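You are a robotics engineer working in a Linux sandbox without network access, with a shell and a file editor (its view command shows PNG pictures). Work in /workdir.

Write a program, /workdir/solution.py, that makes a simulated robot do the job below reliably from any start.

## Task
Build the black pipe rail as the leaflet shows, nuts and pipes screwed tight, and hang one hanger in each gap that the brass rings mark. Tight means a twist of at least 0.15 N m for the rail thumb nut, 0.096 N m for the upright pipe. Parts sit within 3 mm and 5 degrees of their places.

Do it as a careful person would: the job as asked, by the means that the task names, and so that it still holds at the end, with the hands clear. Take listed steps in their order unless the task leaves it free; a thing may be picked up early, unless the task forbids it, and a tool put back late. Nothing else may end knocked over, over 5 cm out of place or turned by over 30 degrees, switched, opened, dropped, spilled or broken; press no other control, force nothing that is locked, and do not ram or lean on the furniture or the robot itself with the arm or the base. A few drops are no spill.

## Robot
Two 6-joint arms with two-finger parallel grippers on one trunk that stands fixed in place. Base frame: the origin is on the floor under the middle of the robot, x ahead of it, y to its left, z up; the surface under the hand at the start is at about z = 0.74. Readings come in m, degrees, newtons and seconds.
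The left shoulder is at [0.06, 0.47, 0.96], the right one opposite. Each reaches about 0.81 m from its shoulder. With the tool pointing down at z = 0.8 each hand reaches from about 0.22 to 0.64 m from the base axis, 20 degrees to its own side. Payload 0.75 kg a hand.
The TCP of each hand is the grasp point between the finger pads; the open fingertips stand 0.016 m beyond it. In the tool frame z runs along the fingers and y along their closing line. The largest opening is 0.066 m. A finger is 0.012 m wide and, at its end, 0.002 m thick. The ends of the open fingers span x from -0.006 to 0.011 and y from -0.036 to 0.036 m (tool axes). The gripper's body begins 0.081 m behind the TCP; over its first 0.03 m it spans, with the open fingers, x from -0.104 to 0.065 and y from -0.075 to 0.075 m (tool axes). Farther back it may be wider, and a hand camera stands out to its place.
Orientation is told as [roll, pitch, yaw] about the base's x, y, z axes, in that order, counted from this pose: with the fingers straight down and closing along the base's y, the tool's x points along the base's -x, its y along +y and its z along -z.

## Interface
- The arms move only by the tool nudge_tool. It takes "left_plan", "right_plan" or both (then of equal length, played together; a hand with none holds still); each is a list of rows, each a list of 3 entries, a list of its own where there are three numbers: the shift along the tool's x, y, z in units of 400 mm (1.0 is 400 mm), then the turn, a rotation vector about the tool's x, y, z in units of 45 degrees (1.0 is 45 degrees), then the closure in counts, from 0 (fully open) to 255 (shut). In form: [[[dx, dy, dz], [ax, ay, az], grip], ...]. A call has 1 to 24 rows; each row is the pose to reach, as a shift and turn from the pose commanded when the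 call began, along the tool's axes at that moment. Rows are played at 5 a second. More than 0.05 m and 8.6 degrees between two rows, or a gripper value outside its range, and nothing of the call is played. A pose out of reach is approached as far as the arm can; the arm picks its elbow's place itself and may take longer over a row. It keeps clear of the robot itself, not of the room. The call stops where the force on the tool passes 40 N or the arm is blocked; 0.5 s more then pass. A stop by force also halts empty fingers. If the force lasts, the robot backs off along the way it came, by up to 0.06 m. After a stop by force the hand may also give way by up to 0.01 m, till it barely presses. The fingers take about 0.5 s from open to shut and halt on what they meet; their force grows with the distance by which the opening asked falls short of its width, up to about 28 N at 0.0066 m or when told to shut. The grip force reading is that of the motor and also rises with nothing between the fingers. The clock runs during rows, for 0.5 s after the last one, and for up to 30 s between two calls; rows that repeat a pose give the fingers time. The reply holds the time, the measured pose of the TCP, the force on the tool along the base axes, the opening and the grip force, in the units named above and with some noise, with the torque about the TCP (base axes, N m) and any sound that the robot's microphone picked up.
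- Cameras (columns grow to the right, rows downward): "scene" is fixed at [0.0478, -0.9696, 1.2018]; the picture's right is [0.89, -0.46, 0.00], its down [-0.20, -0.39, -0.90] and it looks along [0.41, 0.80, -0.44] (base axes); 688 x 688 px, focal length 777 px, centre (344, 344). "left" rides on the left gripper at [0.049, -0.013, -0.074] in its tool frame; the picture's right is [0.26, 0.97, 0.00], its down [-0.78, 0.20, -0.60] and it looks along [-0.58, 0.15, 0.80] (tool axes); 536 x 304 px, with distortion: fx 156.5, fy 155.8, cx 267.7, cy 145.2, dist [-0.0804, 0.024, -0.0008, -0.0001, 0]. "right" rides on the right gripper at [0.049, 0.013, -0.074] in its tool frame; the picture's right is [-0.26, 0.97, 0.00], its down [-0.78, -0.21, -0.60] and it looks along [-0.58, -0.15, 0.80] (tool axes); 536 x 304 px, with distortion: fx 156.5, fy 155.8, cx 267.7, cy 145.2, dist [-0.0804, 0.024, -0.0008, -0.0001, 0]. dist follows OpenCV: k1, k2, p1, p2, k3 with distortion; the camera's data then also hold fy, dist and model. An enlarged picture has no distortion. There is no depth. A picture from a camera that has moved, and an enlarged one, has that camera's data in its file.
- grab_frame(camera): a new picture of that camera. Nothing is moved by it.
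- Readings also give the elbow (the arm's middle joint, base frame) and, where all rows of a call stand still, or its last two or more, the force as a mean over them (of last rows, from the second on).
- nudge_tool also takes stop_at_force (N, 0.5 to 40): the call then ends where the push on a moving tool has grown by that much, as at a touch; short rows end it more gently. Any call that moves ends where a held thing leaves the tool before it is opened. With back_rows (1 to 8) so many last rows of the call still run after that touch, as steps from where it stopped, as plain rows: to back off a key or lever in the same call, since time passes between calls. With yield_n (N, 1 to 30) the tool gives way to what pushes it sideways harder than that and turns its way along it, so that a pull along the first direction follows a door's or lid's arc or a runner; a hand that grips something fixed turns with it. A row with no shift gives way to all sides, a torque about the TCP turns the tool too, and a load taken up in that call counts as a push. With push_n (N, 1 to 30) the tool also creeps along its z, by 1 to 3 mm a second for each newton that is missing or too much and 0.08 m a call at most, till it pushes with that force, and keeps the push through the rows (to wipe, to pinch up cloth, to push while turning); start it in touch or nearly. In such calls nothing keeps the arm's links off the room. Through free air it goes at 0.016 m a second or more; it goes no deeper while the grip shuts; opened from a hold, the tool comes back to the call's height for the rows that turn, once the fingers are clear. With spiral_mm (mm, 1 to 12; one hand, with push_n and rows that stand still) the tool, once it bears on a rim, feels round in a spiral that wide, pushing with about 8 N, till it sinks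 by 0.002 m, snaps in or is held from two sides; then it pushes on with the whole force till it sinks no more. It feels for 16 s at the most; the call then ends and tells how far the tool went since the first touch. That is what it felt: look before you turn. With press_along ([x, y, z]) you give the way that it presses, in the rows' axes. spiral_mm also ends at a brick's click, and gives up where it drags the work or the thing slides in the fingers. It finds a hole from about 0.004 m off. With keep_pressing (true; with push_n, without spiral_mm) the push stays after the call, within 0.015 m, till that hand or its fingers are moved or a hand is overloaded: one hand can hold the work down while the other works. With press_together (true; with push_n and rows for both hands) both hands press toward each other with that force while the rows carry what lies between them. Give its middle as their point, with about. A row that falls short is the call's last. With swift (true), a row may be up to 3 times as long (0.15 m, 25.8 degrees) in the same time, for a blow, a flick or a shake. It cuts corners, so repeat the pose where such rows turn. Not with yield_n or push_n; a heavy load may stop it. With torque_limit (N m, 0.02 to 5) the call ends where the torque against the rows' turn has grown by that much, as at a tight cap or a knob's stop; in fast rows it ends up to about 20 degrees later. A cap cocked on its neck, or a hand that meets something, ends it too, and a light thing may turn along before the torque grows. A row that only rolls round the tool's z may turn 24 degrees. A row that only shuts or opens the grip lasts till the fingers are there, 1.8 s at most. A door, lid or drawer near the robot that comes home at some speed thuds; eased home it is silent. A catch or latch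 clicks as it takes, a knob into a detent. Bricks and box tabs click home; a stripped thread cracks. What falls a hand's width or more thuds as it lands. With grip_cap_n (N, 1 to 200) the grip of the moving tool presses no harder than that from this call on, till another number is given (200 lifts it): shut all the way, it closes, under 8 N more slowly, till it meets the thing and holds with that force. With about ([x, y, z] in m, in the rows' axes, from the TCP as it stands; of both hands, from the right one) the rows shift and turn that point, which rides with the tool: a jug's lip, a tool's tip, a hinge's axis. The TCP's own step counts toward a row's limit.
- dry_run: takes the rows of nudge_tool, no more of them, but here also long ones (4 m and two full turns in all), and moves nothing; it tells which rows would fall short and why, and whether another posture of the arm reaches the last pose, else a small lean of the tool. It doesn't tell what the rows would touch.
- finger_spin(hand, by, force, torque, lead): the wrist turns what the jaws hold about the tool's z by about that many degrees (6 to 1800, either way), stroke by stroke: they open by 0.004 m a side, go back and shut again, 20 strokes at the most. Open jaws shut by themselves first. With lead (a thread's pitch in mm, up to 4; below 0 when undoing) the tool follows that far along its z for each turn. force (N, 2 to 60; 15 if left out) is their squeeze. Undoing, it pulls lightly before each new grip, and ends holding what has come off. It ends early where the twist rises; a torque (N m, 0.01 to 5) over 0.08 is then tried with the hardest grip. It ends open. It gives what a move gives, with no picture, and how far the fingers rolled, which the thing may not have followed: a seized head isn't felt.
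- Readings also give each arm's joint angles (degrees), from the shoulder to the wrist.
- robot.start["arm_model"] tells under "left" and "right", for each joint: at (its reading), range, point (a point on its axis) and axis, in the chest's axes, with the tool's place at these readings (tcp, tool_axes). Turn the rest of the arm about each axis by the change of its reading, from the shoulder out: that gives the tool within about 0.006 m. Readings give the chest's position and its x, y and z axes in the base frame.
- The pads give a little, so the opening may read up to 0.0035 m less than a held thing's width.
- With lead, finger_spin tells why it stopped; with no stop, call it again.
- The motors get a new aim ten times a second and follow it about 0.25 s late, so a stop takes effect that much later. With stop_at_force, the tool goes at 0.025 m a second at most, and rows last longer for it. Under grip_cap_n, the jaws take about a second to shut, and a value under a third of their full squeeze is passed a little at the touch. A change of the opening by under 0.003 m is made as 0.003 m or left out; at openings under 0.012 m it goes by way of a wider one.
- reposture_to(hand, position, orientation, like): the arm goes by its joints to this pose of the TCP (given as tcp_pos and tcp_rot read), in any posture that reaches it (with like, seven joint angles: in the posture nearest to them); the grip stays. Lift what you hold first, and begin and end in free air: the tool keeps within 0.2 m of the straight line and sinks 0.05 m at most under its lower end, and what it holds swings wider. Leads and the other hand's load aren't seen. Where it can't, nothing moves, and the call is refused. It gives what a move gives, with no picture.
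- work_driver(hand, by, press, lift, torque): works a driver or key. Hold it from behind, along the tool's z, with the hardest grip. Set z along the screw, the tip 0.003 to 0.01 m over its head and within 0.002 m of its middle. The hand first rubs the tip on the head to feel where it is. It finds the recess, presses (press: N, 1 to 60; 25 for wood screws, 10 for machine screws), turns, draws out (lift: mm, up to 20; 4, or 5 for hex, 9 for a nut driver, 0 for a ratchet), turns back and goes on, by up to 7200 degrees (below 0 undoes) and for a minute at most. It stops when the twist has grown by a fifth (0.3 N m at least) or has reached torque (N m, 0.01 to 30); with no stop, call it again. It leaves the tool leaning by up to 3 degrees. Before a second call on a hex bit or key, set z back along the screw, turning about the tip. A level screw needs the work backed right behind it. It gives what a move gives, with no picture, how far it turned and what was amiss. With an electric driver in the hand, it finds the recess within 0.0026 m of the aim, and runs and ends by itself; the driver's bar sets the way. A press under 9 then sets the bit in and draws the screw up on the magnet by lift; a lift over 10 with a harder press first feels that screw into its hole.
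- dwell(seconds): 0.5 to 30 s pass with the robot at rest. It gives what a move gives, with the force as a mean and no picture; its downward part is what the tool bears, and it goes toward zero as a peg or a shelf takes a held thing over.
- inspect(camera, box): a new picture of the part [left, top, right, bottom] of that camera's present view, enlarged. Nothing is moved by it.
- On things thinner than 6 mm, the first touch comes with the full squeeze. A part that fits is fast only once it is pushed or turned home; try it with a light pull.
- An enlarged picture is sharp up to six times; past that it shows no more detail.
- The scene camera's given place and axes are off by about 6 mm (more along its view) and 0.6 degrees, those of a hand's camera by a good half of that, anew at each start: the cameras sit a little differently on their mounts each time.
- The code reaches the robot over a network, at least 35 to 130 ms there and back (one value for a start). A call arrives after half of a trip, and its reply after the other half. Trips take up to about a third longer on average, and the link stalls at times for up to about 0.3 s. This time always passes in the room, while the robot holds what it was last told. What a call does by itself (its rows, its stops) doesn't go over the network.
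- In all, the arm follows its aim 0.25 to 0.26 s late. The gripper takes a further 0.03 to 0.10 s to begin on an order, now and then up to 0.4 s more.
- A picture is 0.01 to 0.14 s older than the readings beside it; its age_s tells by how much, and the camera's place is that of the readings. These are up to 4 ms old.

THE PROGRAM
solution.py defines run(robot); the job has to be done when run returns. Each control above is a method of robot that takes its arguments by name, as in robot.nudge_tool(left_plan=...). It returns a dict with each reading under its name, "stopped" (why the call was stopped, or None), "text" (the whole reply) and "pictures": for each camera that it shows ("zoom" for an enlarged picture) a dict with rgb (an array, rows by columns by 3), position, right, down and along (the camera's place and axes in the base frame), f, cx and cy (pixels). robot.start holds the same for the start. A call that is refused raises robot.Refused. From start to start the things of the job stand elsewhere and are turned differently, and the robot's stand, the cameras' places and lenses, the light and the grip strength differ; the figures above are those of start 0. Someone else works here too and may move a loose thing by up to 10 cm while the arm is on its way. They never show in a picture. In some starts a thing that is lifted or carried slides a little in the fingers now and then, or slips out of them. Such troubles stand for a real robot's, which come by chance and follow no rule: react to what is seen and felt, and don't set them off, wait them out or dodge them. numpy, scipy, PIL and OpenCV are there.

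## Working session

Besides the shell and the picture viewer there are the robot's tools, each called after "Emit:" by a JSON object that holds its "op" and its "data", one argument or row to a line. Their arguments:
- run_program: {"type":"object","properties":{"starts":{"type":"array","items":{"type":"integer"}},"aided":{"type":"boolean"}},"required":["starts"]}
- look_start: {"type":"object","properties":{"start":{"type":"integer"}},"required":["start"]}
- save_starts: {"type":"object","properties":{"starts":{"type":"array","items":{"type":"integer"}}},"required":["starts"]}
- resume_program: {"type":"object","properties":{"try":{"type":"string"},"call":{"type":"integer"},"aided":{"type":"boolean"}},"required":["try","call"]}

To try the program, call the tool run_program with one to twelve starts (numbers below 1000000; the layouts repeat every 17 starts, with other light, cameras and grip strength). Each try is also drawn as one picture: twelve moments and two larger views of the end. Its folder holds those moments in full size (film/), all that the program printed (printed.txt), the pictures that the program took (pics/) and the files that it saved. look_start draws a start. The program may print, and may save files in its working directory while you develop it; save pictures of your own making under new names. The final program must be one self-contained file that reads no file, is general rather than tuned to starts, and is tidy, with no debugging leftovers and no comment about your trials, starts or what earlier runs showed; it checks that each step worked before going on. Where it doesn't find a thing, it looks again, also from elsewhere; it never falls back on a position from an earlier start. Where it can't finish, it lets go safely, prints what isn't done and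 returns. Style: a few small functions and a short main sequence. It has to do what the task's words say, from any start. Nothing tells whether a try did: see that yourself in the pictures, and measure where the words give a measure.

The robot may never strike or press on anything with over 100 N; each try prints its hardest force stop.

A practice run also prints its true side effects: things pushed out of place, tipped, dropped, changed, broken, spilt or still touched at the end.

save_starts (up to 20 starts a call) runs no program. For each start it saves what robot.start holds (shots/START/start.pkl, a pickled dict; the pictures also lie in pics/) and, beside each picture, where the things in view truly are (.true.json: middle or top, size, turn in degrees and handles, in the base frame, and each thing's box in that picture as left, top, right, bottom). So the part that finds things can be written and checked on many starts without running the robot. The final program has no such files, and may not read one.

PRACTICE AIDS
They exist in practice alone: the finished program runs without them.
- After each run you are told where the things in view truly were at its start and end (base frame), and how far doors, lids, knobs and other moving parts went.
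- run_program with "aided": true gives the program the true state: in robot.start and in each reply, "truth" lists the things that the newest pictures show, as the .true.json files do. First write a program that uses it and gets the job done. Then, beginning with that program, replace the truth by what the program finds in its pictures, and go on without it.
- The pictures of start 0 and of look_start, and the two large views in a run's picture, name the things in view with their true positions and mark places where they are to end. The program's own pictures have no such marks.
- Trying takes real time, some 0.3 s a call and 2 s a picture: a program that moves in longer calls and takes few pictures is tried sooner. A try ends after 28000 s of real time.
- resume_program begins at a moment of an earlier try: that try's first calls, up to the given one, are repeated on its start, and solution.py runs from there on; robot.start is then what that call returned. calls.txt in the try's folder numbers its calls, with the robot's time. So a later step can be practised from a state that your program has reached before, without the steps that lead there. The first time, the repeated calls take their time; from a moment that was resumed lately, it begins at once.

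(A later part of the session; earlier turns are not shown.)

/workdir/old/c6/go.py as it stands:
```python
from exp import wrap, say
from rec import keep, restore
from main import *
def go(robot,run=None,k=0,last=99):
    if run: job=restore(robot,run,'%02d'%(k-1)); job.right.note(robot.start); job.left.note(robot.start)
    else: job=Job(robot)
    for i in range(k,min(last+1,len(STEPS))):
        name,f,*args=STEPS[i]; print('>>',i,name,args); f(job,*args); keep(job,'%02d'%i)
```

```bash
cd /workdir; for d in runs/05[01]*; do echo $d; cut -c1-200 $d/out.txt; done
```

```text
runs/050_start165
survey b(424,-562) c(473,-445) c(498,-493) f(464,-284 0.9) n(276,-292) n(297,-468) n(298,-511) n(296,-380) p(537,-397) p(541,-487)
== a: call 525 t=502 cpu=27 21:34
take flange [ 464.1 -284.9  755.9] [-0.2 -0.1 -0.5 -0.2  0.2  0. ] 0.85 tilt 0
  lower 17.5 left 3.6 owed 6.6 dF 13.6 [3.3 3.6 0.2]
  lower 3.7 left 3.6 owed 6.5 dF 7.8 [1.9 3.6 0.2]
   flange -0.3 0.33 0.35
  inhand [ 2.3  0.6 -2.4  0.1 -6.4 -0.1] 0.33 0.0274
  lower 7.0 left 5.3 owed 5.1 dF 8.9 [0.4 5.3 0.3]
survey b(424,-562) c(473,-446) c(498,-492) f(391,-167) n(276,-293) n(298,-512) n(297,-468) n(296,-381) p(541,-487) p(538,-396)
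== b: call 615 t=595 cpu=46 21:35
runs/051_start164
survey b(366,-524) c(389,-168) c(420,-425) p(492,-366) p(487,-455)
survey b(366,-524) b(410,-149) c(389,-168) c(420,-425) p(492,-366) p(487,-455)
survey b(366,-524) b(410,-149) c(389,-168) c(420,-425) p(492,-366) p(487,-455)
== a: call 1751 t=1976 cpu=71 22:02
EXC fetch:275 < run:9 Trouble('no standing nut is to be seen')
```

```bash
cd /workdir; wc -l dev/*.py; cat solution.py
```

```text
   257 dev/arm.py
    21 dev/cal0.py
    43 dev/cal1.py
    11 dev/cal2.py
    23 dev/cal3.py
    31 dev/cal4.py
    16 dev/d1.py
    33 dev/d2.py
    17 dev/data.py
    39 dev/dbg.py
    95 dev/drag.py
    52 dev/exp.py
    13 dev/find.py
    10 dev/fs.py
   268 dev/geo.py
    38 dev/go.py
    12 dev/j1.py
     7 dev/j2.py
    12 dev/j3.py
    32 dev/kin.py
    29 dev/lay.py
   243 dev/left.py
    85 dev/main.py
    61 dev/parts.py
    11 dev/pic.py
     9 dev/plot.py
     5 dev/r1.py
    34 dev/rec.py
   282 dev/see.py
   212 dev/see_old.py
     7 dev/showlog.py
    15 dev/sum.py
    16 dev/t1.py
    22 dev/t10.py
    30 dev/t11.py
    10 dev/t12.py
    13 dev/t13.py
     7 dev/t14.py
    16 dev/t15.py
    33 dev/t16.py
     6 dev/t17.py
    10 dev/t18.py
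     6 dev/t19.py
    13 dev/t2.py
    28 dev/t20.py
    13 dev/t21.py
    16 dev/t22.py
    16 dev/t23.py
     7 dev/t24.py
    16 dev/t25.py
    17 dev/t26.py
    23 dev/t27.py
     7 dev/t28.py
     9 dev/t29.py
    13 dev/t3.py
     6 dev/t30.py
    12 dev/t31.py
     8 dev/t32.py
    14 dev/t33.py
    21 dev/t34.py
    19 dev/t35.py
    22 dev/t36.py
    30 dev/t37.py
    13 dev/t38.py
    16 dev/t39.py
    21 dev/t4.py
    27 dev/t40.py
    15 dev/t41.py
    15 dev/t5.py
    23 dev/t6.py
    12 dev/t7.py
    13 dev/t8.py
     9 dev/t9.py
   477 dev/task.py
    12 dev/v1.py
    13 dev/v2.py
    12 dev/v3.py
    21 dev/v4.py
     7 dev/v5.py
    14 dev/v6.py
    32 dev/v7.py
    18 dev/v8.py
     5 dev/v9.py
    12 dev/views.py
    57 dev/vis0.py
  3346 total
import sys; sys.path.insert(0,'/workdir/dev')
from go import *
from exp import start_no
@wrap
def run(robot):
    label,name={164:('06','nut'),165:('02','flange'),171:('05','nut')}[start_no()]
    job=restore(robot,'049_start%d'%start_no(),label); job.right.note(robot.start); job.left.note(robot.start)
    recover(job,False); keep(job,'a')
    fetch(job,name); in_hand(job.right); set_down(job); look_round(job); keep(job,'b')
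```

```bash
cd /workdir; cat dev/geo.py dev/parts.py
```

```text
from collections import Counter, namedtuple

import cv2
import numpy as np
from numpy.linalg import inv, norm
from scipy.spatial import ConvexHull
from scipy.spatial.distance import cdist
from scipy.spatial.transform import Rotation

MM = 0.001
DEG = np.pi / 180


# ---------------------------------------------------------------- poses

def pose(x=0.0, y=0.0, z=0.0, roll=0.0, pitch=0.0, yaw=0.0):
    """A 4 x 4 pose from metres and degrees about the fixed x, y and z axes."""
    T = np.eye(4)
    T[:3, :3] = Rotation.from_euler("xyz", [roll, pitch, yaw], degrees=True).as_matrix()
    T[:3, 3] = x, y, z
    return T


def from_vector(v):
    """A pose from a shift and a rotation vector."""
    T = np.eye(4)
    T[:3, :3] = cv2.Rodrigues(np.array(v[3:], float))[0]
    T[:3, 3] = v[:3]
    return T


def to_vector(T):
    return np.r_[T[:3, 3], Rotation.from_matrix(T[:3, :3]).as_rotvec()]


def apply(T, points):
    return np.asarray(points) @ T[:3, :3].T + T[:3, 3]


def unit(v):
    return v / (norm(v, axis=-1, keepdims=True) + 1e-12)


def yaw_of(T):
    return np.arctan2(T[1, 0], T[0, 0]) / DEG


def level(T):
    return pose(*T[:3, 3], yaw=yaw_of(T))


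def above(T, mm):
    return pose(z=mm * MM) @ T


DOWN = pose(pitch=180)


# ---------------------------------------------------------------- shapes

class Shape:
    """Edges, rods whose outline depends on the eye, and convex solids that hide things.

    An edge is a point, its tangent and, if it shows only against the background, the normals of its two faces."""

    def __init__(self, edges=(), rods=(), solids=()):
        self.edges = np.reshape(edges, (-1, 4, 3))
        self.rods = list(rods)
        self.solids = list(solids)

    def __add__(self, other):
        return Shape(np.r_[self.edges, other.edges], self.rods + other.rods, self.solids + other.solids)

    def at(self, T):
        edges = self.edges @ T[:3, :3].T + np.outer([1, 0, 0, 0], T[:3, 3])
        return Shape(edges, [(apply(T, axis), r) for axis, r in self.rods], [planes @ inv(T) for planes in self.solids])

    def outline(self, eye):
        """All edge points and tangents for an eye, hidden ones included."""
        edges = [self.edges[((eye - self.edges[:, :1]) * self.edges[:, 2:]).sum(2).prod(1) <= 0, :2]]
        for axis, r in self.rods:
            along = unit(axis[-1] - axis[0])
            out = eye - axis[0] - (eye - axis[0]) @ along * along
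            c = min(r / norm(out), 1.0)
            for side in (1, -1):
                rim = r * (c * unit(out) + side * np.sqrt(1 - c * c) * np.cross(along, unit(out)))
                edges.append(np.stack([axis + rim, np.broadcast_to(along, axis.shape)], 1))
        edges = np.concatenate(edges)
        return edges[:, 0], edges[:, 1]

    def points(self):
        """Points all over the shape."""
        return self.outline(np.array([1.0, 1.0, 9.0]))[0]

    def distance(self, points):
        """How near the nearest of the points comes to the solids."""
        return min((points @ planes[:, :3].T + planes[:, 3]).max(1).min() for planes in self.solids)

    def hides(self, points, eye):
        """Which of the points lie behind one of the solids."""
        hidden = np.zeros(len(points), bool)
        rays = unit(eye - points)
        for planes in self.solids:
            depth = points @ planes[:, :3].T + planes[:, 3] + 0.1 * MM
            slope = rays @ planes[:, :3].T + 1e-12
            enter = np.where(slope < 0, -depth / slope, 0).max(1)
            leave = np.where(slope > 0, -depth / slope, np.inf).min(1)
            hidden |= np.minimum(leave, norm(eye - points, axis=1)) > np.maximum(enter, 0)
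        return hidden


def solid(corners):
    return Shape(solids=[np.unique(ConvexHull(np.array(corners) * MM).equations.round(9), axis=0)])


def line(*corners, step=3, face=0):
    """Straight edges through the corners; like all shapes, given in mm. They may run round a face that looks up (1) or down (-1)."""
    edges = []
    for a, b in zip(np.array(corners[:-1], float), np.array(corners[1:], float)):
        n = max(round(norm(b - a) / step), 1)
        normals = (0, 0, face), np.cross(b - a, (0, 0, face))
        edges += [(MM * (a + (b - a) * (k + 0.5) / n), unit(b - a), *normals) for k in range(n)]
    return Shape(edges)


def circle(r, z, x=0, y=0, n=48):
    a = np.arange(n) * 2 * np.pi / n
    c, s = np.cos(a), np.sin(a)
    return Shape(np.stack([MM * np.c_[x + r * c, y + r * s, z + 0 * c], np.c_[-s, c, 0 * c], *np.zeros((2, n, 3))], 1))


def rod(r, z0, z1, x=0, y=0, n=10):
    """An upright cylinder without its rims."""
    axis = MM * np.c_[np.full(n, x), np.full(n, y), z0 + (z1 - z0) * (np.arange(n) + 0.5) / n]
    return Shape(rods=[(axis, r * MM)]) + solid([p for z in (z0, z1) for p in circle(r, z, x, y, 24).edges[:, 0] / MM])


def plank(length, width, thickness, step):
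    """A board with its top at z = 0 and the edges of that top."""
    top = [(length / 2 * i, width / 2 * j, 0) for i, j in ((1, 1), (-1, 1), (-1, -1), (1, -1), (1, 1))]
    return line(*top, step=step, face=1) + solid(top + [(x, y, -thickness) for x, y, _ in top])


def strip(right, left, thickness):
    """A flat strip about z = 0 between two chains of corners."""
    edges = [line(*[(x, y, face * thickness / 2) for x, y in chain[::face]], face=face)
             for chain in (right, left[::-1]) for face in (1, -1)]
    return join(edges + [solid([(x, y, z * thickness / 2) for x, y in right[k:k + 2] + left[k:k + 2] for z in (1, -1)])
                         for k in range(len(right) - 1)])


def join(shapes):
    return sum(shapes, Shape())


# ---------------------------------------------------------------- pictures

class Picture:
    """An undistorted picture, the camera's pose, and what stands in its way (in the camera's frame)."""

    def __init__(self, shot, camera, screen=Shape()):
        self.rgb, self.camera, self.screen = shot["rgb"], camera, screen
        self.f, self.centre = shot["f"], np.array([shot["cx"], shot["cy"]]) - 0.5
        r, g, b = cv2.split(cv2.GaussianBlur(self.rgb.astype(np.float32), (0, 0), 0.8))
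        grey = 0.3 * r + 0.59 * g + 0.11 * b
        colour = cv2.merge([grey, 1.5 * (r - g), 0.75 * ((r + g) / 2 - b)])
        scale = 8 * (cv2.dilate(grey, np.ones((9, 9))) + 30)[..., None]
        gx, gy = cv2.Sobel(colour, -1, 1, 0) / scale, cv2.Sobel(colour, -1, 0, 1) / scale
        self.tensor = cv2.merge([(gx * gx).sum(2), (gx * gy).sum(2), (gy * gy).sum(2)])

    def pixels(self, points):
        local = (points - self.camera[:3, 3]) @ self.camera[:3, :3]
        return self.centre + self.f * local[..., :2] / np.maximum(local[..., 2:], 1e-4)

    def normals(self, points, tangents):
        t = unit(self.pixels(points + 0.1 * MM * tangents) - self.pixels(points))
        return np.stack([t[..., 1], -t[..., 0]], -1)

    def shows(self, points):
        uv = self.pixels(points)
        seen = ((uv > 2) & (uv < np.array(self.rgb.shape[1::-1]) - 3)).all(1)
        seen[seen] = ~self.screen.hides(apply(inv(self.camera), points[seen]), np.zeros(3))
        return seen

    def edges(self, shape, T):
        """The shape's edge points and tangents, in its own frame, that show with the shape at T."""
        eye = apply(inv(T), self.camera[:3, 3])
        points, tangents = shape.outline(eye)
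        seen = self.shows(apply(T, points))
        seen[seen] = ~shape.hides(points[seen], eye)
        return points[seen], tangents[seen]

    def contrast(self, uv, n):
        """How strong an edge with the normal n is at the pixels uv."""
        xx, xy, yy = np.moveaxis(cv2.remap(self.tensor, uv.astype(np.float32), None, cv2.INTER_LINEAR), -1, 0)
        across = xx * n[..., 0] ** 2 + 2 * xy * n[..., 0] * n[..., 1] + yy * n[..., 1] ** 2
        return np.sqrt(np.maximum(across - 3 * (xx + yy - across), 0))

    def nearest_edges(self, uv, n, reach):
        """The offset along n of the best edge near each pixel, and its weight."""
        d = np.arange(-reach - 1, reach + 1.1, 0.5)
        s = self.contrast(uv[:, None] + d[:, None] * n[:, None], n[:, None])
        before, here, after = s[:, :-2], s[:, 1:-1], s[:, 2:]
        weight = ((here > before) & (here >= after)) * edge_worth(here)
        best = np.arange(len(uv)), (weight * np.exp(-(d[1:-1] / reach) ** 2)).argmax(1)
        bend = np.minimum(before[best] - 2 * here[best] + after[best], -1e-9)
        return d[1:-1][best[1]] + np.clip(0.25 * (before[best] - after[best]) / bend, -0.5, 0.5), weight[best]


def edge_worth(contrast):
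    return contrast ** 2 / (contrast ** 2 + 0.03 ** 2)


def match(picture, shape, T, reach):
    """Pairs the shape's edge points with edges of the picture: points, pixels, normals and weights."""
    points, tangents = picture.edges(shape, T)
    if not len(points):
        return points, np.zeros((0, 2)), np.zeros((0, 2)), np.zeros(0)
    uv, n = picture.pixels(apply(T, points)), picture.normals(apply(T, points), tangents @ T[:3, :3].T)
    offset, weight = picture.nearest_edges(uv, n, reach)
    return points, uv + offset[:, None] * n, n, weight


def adjust(misses, weights, x, spread, reach):
    """Robust least squares of the pixel misses(x), with x held near zero by its spread. Gives x and its covariance."""
    for _ in range(3):
        r = misses(x)
        J = np.array([(misses(x + 1e-3 * step) - r) / 1e-3 for step in np.diag(spread)]).T
        w = 0.5 * weights / (1 + (3 * r / reach) ** 2) ** 2
        information = J.T @ (J * w[:, None]) + np.eye(len(x))
        x = x - spread * np.linalg.solve(information, J.T @ (w * r) + x / spread)
    return x, inv(information) * np.outer(spread, spread)


def refine(pictures, shape, guess, spread, reaches=(6, 4, 3, 2, 2)):
    """The pose near the guess at which the shape's edges lie on those of the pictures, and the share that do."""
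    x, spread = np.zeros(6), np.array(spread) * np.repeat([MM, DEG], 3)
    for reach in reaches:
        pairs = [match(picture, shape, guess @ from_vector(x), reach) for picture in pictures]
        weights = np.concatenate([pair[3] for pair in pairs])

        def misses(x):
            T = guess @ from_vector(x)
            return np.concatenate([((picture.pixels(apply(T, points)) - uv) * n).sum(1)
                                   for picture, (points, uv, n, _) in zip(pictures, pairs)])
        x, _ = adjust(misses, weights, x, spread, reach)
    return guess @ from_vector(x), (weights * (abs(misses(x)) < 1.2)).sum() / max(len(weights), 20)


def scores(picture, shape, T, shifts):
    """How well the shape fits the picture at T plus each of the shifts."""
    points, tangents = picture.edges(shape, T)
    if len(points) < 10:
        return np.zeros(len(shifts))
    points, tangents = apply(T, points), tangents @ T[:3, :3].T
    n = picture.normals(points, tangents)
    return np.concatenate([edge_worth(picture.contrast(picture.pixels(points + some[:, None]), n)).sum(1)
                           for some in np.array_split(shifts, len(shifts) // 4000 + 1)])


def search(pictures, shape, guess, span, turns=(0,), step=None):
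    """The best pose on a grid of shifts within span (mm along the guess's axes) and of turns about its z."""
    step = step or max(1.5 * norm(p.camera[:3, 3] - guess[:3, 3]) / p.f / MM for p in pictures)
    grid = np.meshgrid(*[np.arange(-(s // step), s // step + 1) * step * MM for s in span])
    shifts = np.stack(grid, -1).reshape(-1, 3) @ guess[:3, :3].T
    table = np.array([sum(scores(p, shape, guess @ pose(yaw=turn), shifts) for p in pictures) for turn in turns])
    turn, shift = np.unravel_index(table.argmax(), table.shape)
    return pose(*shifts[shift]) @ guess @ pose(yaw=turns[turn])
from geo import *

# ---------------------------------------------------------------- the parts, each with its origin under its middle

TABLE = 0.74
TRAY = 0.744
TRAY_RIM = 0.753
BOARD = 0.021
SEAT = 0.0012
THREAD = 0.0045
POST = 0.125
STUD = 0.028


def finger(side, gap):
    """One finger in the tool frame: the edges near its tip and its bulk."""
    def out(points):
        return [(x, side * (y + gap / 2 / MM), z) for x, y, z in points]
    blade = [(9.2, -0.3, 17), (-2.3, -0.3, 17), (9.2, 3, 17), (-2.3, 3, 17), (20, 4, -36), (20, 26, -36),
             (-29, 6, -58), (-29, 34, -58)]
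    root = [(x, y, z) for x, z in ((20, -36), (29, -48), (29, -58), (24, -80), (-29, -80), (-29, -58)) for y in (6, 35)]
    edges = line(*out([(8.2, 0, 16), (-1.6, 0, 16), (-14.3, 3.4, -20)]), step=2) + line(*out([(8.2, 2.3, 16), (15.6, 17.5, -20)]))
    return edges, solid(out(blade)) + solid(out(root))


def fingers(gap):
    return finger(1, gap)[1] + finger(-1, gap)[1]


def stud(x, y):
    return rod(3, 0, 20, x, y, n=8) + circle(2, 22.2, x, y, n=12)


PLANK = plank(339.4, 139.4, 20, step=6)
BASE = PLANK + join(stud(x, y) for x in (-125, 125) for y in (-28, 28))
FLANGE = (circle(38, 0) + circle(38, 5) + rod(38, 0, 5, n=2) + rod(13.9, 5, 17, n=4) + circle(13.9, 17, n=32)
          + circle(10.15, 17, n=32) + circle(3.55, 5, 0, 28, n=20) + circle(3.55, 5, 0, -28, n=20))
NUT = (circle(11.6, 21) + circle(3.3, 21, n=24) + rod(11.6, 10, 21, n=5) + circle(11.6, 10, n=32) + rod(7.9, 0, 10, n=4)
       + circle(7.9, 0, n=20) + circle(3.3, 0, n=12))
COLLAR = circle(12.85, 20) + circle(9.2, 20) + rod(12.85, 0, 20) + circle(12.85, 0, n=32)
PIPE = rod(8.4, 1.5, 148, n=30) + circle(6.9, 150, n=32) + circle(8.4, 1.5, n=20)
BRACE = (plank(295.7, 44, 10, step=5) + circle(9.6, 0, 125) + circle(9.6, 0, -125)).at(pose(z=10 * MM))
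SHAPES = {"flange": FLANGE, "nut": NUT, "pipe": PIPE, "collar": COLLAR, "brace": BRACE}
PALM = solid([(x, y, z) for x in (-104, 65) for y in (-75, 75) for z in (-81, -300)])
CAMERA = solid([(x, y, z) for x in (25, 75) for y in (-38, 38) for z in (-62, -100)])


def band(r, z0, z1, x=0):
    return rod(r, z0, z1, x, n=(z1 - z0 + 1) // 2) + circle(r, z0, x, n=24) + circle(r, z1, x, n=24)


RINGS = join(band(10.3, z - 1, z + 1) for z in range(-64, 65, 32))
TUBE = rod(8.4, -98, 98, n=50) + RINGS + join(band(13, z, z + 6) for z in (-104, 98)) + rod(11.4, -117, -104) + rod(11.4, 104, 117)
RAIL = TUBE.at(pose(z=28 * MM, pitch=90)) + band(13.8, 0, 14, 125) + band(13.8, 0, 14, -125)

ARC = np.linspace(-38, 180, 11) * DEG
BOW = strip([(-5, 49), (-69, 21), (-75, 14), (-75, 0), (75, 0), (75, 14), (69, 21), (5, 49)],
            [(0, 41), (-66, 14), (-68, 12), (-68, 6), (68, 6), (68, 12), (66, 14), (0, 41)], 5)
HOOK = strip([(5, 49), (3, 59.5), *zip(18 * np.cos(ARC), 87 + 18 * np.sin(ARC))],
             [(-5, 49), (-3, 63), *zip(12.5 * np.cos(ARC), 87 + 12.5 * np.sin(ARC))], 5)
HANGER = (BOW + HOOK).at(pose(roll=90))
```

```bash
cd /workdir; cat dev/arm.py
```

```text
from parts import *

# ---------------------------------------------------------------- an arm

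OPEN = 66
JOINTS = [0, 1, 3, 4, 5, 6]
PLAY = np.array([0.27, 0.72, 0.5, 0.14, 0.17, 0.36])   # degrees that a joint's aim leads it by, for its friction
SAG = np.array([0, 0.115, 0.1, 0, 0, 0])               # degrees a joint gives for each N m of the arm's weight
ERROR_SPREAD = np.r_[[3, 1, 1, 4, 3, 4], [4 * MM] * 3, [0.35 * DEG] * 3]
Load = namedtuple("Load", "name held width home")


class Trouble(Exception):
    """A step did not work."""


def camera_pose(shot):
    T = pose(*shot["position"])
    T[:3, :3] = Rotation.from_matrix(np.array([shot["right"], shot["down"], shot["along"]]).T).as_matrix()
    return T


class Arm:
    """An arm with its camera. Poses are true ones: the joints' and the camera mount's errors are taken out."""

    def __init__(self, robot, side):
        self.robot, self.side = robot, side
        model, chest = robot.start["arm_model"][side], np.array(robot.start["chest position"])
        self.axes = unit(np.array(model["axis"])[JOINTS])
        self.pivots = np.array(model["point"])[JOINTS] + chest
        self.limits = np.array(model["range"])[JOINTS]
        self.rest = np.array(model["at"])[JOINTS]
        self.rest_tool = pose(*(model["tcp"] + chest))
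        self.rest_tool[:3, :3] = Rotation.from_matrix(np.array(model["tool_axes"]).T).as_matrix()
        self.lens = robot.start["pictures"][side]
        self.mount = inv(self.rest_tool) @ camera_pose(self.lens)
        self.mount[:3, 3] = 0.0486, np.copysign(0.0129, self.mount[1, 3]), -0.074
        self.lens_offset = self.lens["position"] - (self.rest_tool @ self.mount)[:3, 3]
        self.errors = np.zeros(12)
        self.angles, self.slack, self.closure, self.still, self.load = self.rest.copy(), np.zeros(6), 0, True, None
        self.note(robot.start)

    # kinematics

    def chain(self, angles):
        """The tool's pose, and the joints' axes and pivots."""
        T, axes, pivots = np.eye(4), [], []
        for axis, pivot, turn in zip(self.axes, self.pivots, (angles - self.rest) * DEG):
            axes.append(T[:3, :3] @ axis)
            pivots.append(apply(T, pivot))
            joint = from_vector(np.r_[0, 0, 0, axis * turn])
            joint[:3, 3] = pivot - joint[:3, :3] @ pivot
            T = T @ joint
        return T @ self.rest_tool, np.array(axes), np.array(pivots)

    def solve(self, goal, angles):
        """The joint angles near the given ones that bring the tool to the goal, or None."""
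        for _ in range(40):
            T, axes, pivots = self.chain(angles)
            miss = np.r_[goal[:3, 3] - T[:3, 3], to_vector(goal @ inv(T))[3:]]
            if abs(miss).max() < 1e-6:
                return angles
            step = np.linalg.lstsq(np.c_[np.cross(axes, T[:3, 3] - pivots), axes].T, miss, rcond=None)[0] / DEG
            angles = (angles + step * min(1, 25 / abs(step).max()) + 180) % 360 - 180
            angles[2] = max(angles[2], 5)
        return None

    def angles_for(self, goal, near=None):
        """The readings at which the tool truly is at the goal, or None."""
        if near is None:
            near = np.array([self.heading(apply(goal, (0, 0, -0.2))) * self.axes[0, 2], 30, 80, 0, 60, 0])
            near[5] = yaw_of(inv(self.chain(near)[0]) @ goal) * np.sign(self.axes[5] @ self.rest_tool[:3, 2])
        angles = self.solve(goal, near + self.errors[:6])
        if angles is not None and angles[4] < 0:
            angles = self.solve(goal, angles * (1, 1, 1, 1, -1, 1) + (0, 0, 0, 180, 0, 180) + 0.01)
        if angles is not None and (abs(angles - self.errors[:6] - self.limits.mean(1)) < np.ptp(self.limits, axis=1) / 2 - 2).all():
            return angles - self.errors[:6]
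        return None

    def reaching(self, goal, near=None):
        angles = self.angles_for(goal, near)
        if angles is None:
            raise Trouble(f"the {self.side} hand does not reach {goal[:3, 3].round(3)}")
        return angles

    def sag(self, angles):
        T, axes, pivots = self.chain(angles)
        weights = [((pivots[1] + pivots[2]) / 2, 7.8), ((pivots[2] + pivots[4]) / 2, 8.8), (apply(T, [0, 0, -0.12]), 7.8)]
        moments = [sum(np.cross(p - pivots[j], [0, 0, -w]) @ axes[j] for p, w in weights[j - 1:]) for j in (1, 2)]
        return SAG * np.r_[0, moments, 0, 0, 0]

    @property
    def tool(self):
        return self.chain(self.angles + self.errors[:6])[0]

    def camera(self, angles, errors):
        return self.chain(angles + errors[:6])[0] @ from_vector(errors[6:]) @ self.mount

    # readings

    def note(self, reply):
        self.reply, self.gap = reply, reply[self.side + "_finger_gap"]
        self.force, self.twist = np.array(reply[self.side + "_force"]), reply[self.side + "_moment"][2]
        read = pose(*reply[self.side + "_tcp_pos"], *reply[self.side + "_tcp_rot"]) @ DOWN
        self.note_pose(read, np.array(reply[self.side + "_joint angles"])[JOINTS])

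    def note_pose(self, read, rough):
        fine = self.solve(read, rough)
        angles = rough if fine is None or abs(fine - rough).max() > 1 else fine
        self.slack = self.slack - (angles - self.angles)
        self.angles = angles

    def settle(self):
        if not self.still:
            self.note(self.robot.dwell(seconds=0.5))
            self.still = True

    def look(self, points=None, margin=10 * MM, load=Shape()):
        """A picture of these points and a margin round them, or of the whole view; load is what the hand holds."""
        self.settle()
        box = [0, 0, *self.lens["rgb"].shape[1::-1]]
        if points is not None:
            local = apply(inv(self.camera(self.angles, self.errors)), np.reshape(points, (-1, 3)))
            local[:, 2] = np.maximum(local[:, 2], 0.4 * norm(local, axis=1))
            uv = cv2.projectPoints(local, np.zeros(3), np.zeros(3), np.diag([1.0, 1, 1]), np.array(self.lens["dist"]))[0]
            uv = uv[:, 0] * self.lens["f"] + [self.lens["cx"], self.lens["cy"]]
            half = np.maximum(np.ptp(uv, axis=0) / 2 + margin * self.lens["f"] / local[:, 2].min(), 26)
            half = np.minimum(half, np.array(box[2:]) / 2)
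            middle = np.clip((uv.min(0) + uv.max(0)) / 2, half, box[2:] - half)
            box = [int(v) for v in np.r_[middle - half, middle + half]]
        shot = self.robot.inspect(camera=self.side, box=box)["pictures"]["zoom"]
        self.note_pose(pose(*-self.lens_offset) @ camera_pose(shot) @ inv(self.mount), self.angles)
        screen = (fingers(self.gap) + load).at(inv(from_vector(self.errors[6:]) @ self.mount))
        picture = Picture(shot, self.camera(self.angles, self.errors), screen)
        picture.angles = self.angles
        return picture

    # motion

    def rows(self, aims):
        """The rows that give the joints these aims, less their sag."""
        poses = [self.chain(aim - self.sag(aim))[0] for aim in [self.angles + self.slack] + aims]
        steps = [to_vector(inv(poses[0]) @ T) for T in poses[1:]]
        return [[list(step[:3] / 0.4), list(step[3:] / DEG / 45), self.closure] for step in steps]

    def clears_body(self, goal):
        """Whether the robot lets the tool come down to the goal."""
        aims = list(np.linspace(self.angles, self.reaching(above(goal, 40)), 5)[1:]) + [self.reaching(above(goal, -3))]
        short_rows = self.robot.dry_run(**{self.side + "_plan": self.rows(aims)})["text"].split("(")[0]
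        return str(len(aims)) not in short_rows

    def play(self, aims, may_stop=False, **options):
        """Takes the joints through these aims, to the first one in as many rows as it needs. Tells whether it was stopped."""
        shift, turn, _ = self.rows(aims[:1])[0]
        n = int(max(norm(shift) / 0.1, norm(turn) / 0.16)) + 1
        aims = list(np.linspace(self.angles + self.slack, aims[0], n + 1)[1:-1]) + aims
        reply = self.robot.nudge_tool(**{self.side + "_plan": self.rows(aims)}, **options)
        self.slack, self.still = aims[-1] - self.angles, False
        self.note(reply)
        if "commanded pose is now the measured one" in reply["text"]:
            self.slack = self.sag(self.angles)
        self.slack += 0.15 * np.clip(np.clip(self.slack, -PLAY, PLAY) - self.slack, -1, 1)
        if reply["stopped"] and not may_stop:
            raise Trouble(reply["stopped"].split(";")[0])
        return bool(reply["stopped"])

    def follow(self, path, **options):
        """Moves through the joint angles of the path; each joint's aim leads it by its play."""
        for first in range(0, len(path), 20):
            aims, here, slack = [], self.angles, np.clip(self.slack, -PLAY, PLAY)
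            for angles in path[first:first + 20]:
                slack = np.clip(slack + 2 * PLAY * (angles - here) / 0.15, -PLAY, PLAY)
                aims.append(angles + slack)
                here = angles
            if self.play(aims, **options):
                return

    def path_to(self, goal, step=30 * MM):
        """Joint angles along the straight line to the goal."""
        start, end, path = self.tool[:3, 3], self.reaching(goal), []
        turns = [self.chain(self.angles + (end - self.angles) * k / 8)[0] for k in range(9)]
        turn = 8 * max(norm(to_vector(inv(a) @ b)[3:]) for a, b in zip(turns, turns[1:])) / DEG
        n = int(max(norm(goal[:3, 3] - start) / step, turn / min(6.5, step / MM / 2))) + 1
        for share in np.arange(1, n + 1) / n:
            rough = self.angles + (end - self.angles) * share
            T = self.chain(rough + self.errors[:6])[0]
            T[:3, 3] = start + (goal[:3, 3] - start) * share
            angles = self.angles_for(T, rough)
            path.append(rough if angles is None else angles)
        return path

    def move(self, goal, step=30 * MM):
        self.follow(self.path_to(goal, step))

    def drawn_in(self, T):
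        """The pose, moved toward the shoulder as far as is needed to reach it."""
        wrist = apply(T, [0, 0, -0.2]) - self.pivots[1]
        over = max(norm(wrist[:2]) - np.sqrt(0.595 ** 2 - wrist[2] ** 2), 0)
        return pose(*-over * unit(wrist[:2])) @ T

    def travel(self, goal, height):
        """Goes up to that height, across, and down to the goal."""
        for T in (self.tool, goal):
            if T[2, 3] < height - 5 * MM:
                self.move(self.drawn_in(pose(z=height - T[2, 3]) @ T))
        self.move(goal)

    def heading(self, point):
        return np.arctan2(*(point[:2] - self.pivots[0, :2])[::-1]) / DEG

    def miss(self, goal):
        """How far the tool is off the goal: across and up in mm, and turned in degrees."""
        shift = (goal[:3, 3] - self.tool[:3, 3]) / MM
        return np.array([norm(shift[:2]), abs(shift[2]), norm(to_vector(inv(self.tool) @ goal)[3:]) / DEG])

    def arrive(self, goal, within=(0.7, 1.0, 0.8)):
        """Comes to the goal from above, briskly and with every joint moving, again and again until it is that near."""
        end = self.reaching(goal)
        away = self.reaching(above(goal, 18), end) - end
        away += np.copysign(0.9, away)
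        self.move(self.chain(end + away + self.errors[:6])[0])
        aim = end - np.copysign(PLAY, away)
        for k in range(12):
            self.play([aim + away] * 3 + [aim + away / 2, aim])
            if (self.miss(goal) < within).all():
                return
            if k > 2 and self.miss(goal)[:2].max() > 10:
                raise Trouble(f"the {self.side} hand is held up")
            aim = self.angles + self.slack + (end - self.angles) * max(1 / (k + 1), 0.4)

    def step(self, goal, leading=1):
        """Shifts the aim by what the tool is off a near goal. Joints that are not leading drop their lead and creep no further."""
        self.play([self.reaching(goal, self.angles) + self.slack * leading])

    def trace(self, goals):
        """Steps through the poses, each time making up for the last miss. Tells whether it kept to them."""
        for goal in goals:
            for _ in range(4):
                self.step(goal)
                if self.miss(goal)[:2].max() < 1.8:
                    break
            print(' %.1f,%.1f'%tuple(self.miss(goal)[:2]),end='')
            if self.miss(goal)[:2].max() > 5:
                return False
        return True

    def roll(self, turn, pace=21, **options):
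        """Turns the last joint alone. Tells whether something stopped it."""
        n = int(abs(turn) / pace) + 1
        aims = [self.angles + self.slack + np.r_[0, 0, 0, 0, 0, turn * (k + 1) / n] for k in range(n)]
        return self.play(aims, may_stop=True, **options)

    def grip(self, mm, leading=1):
        """Opens or shuts the fingers to this gap. Gives the gap that they come to."""
        self.closure = int(np.clip(255 * (1 - mm / 64.8), 0, 255))
        self.play([self.angles + self.slack * leading] * 2, may_stop=True)
        return self.gap / MM
```

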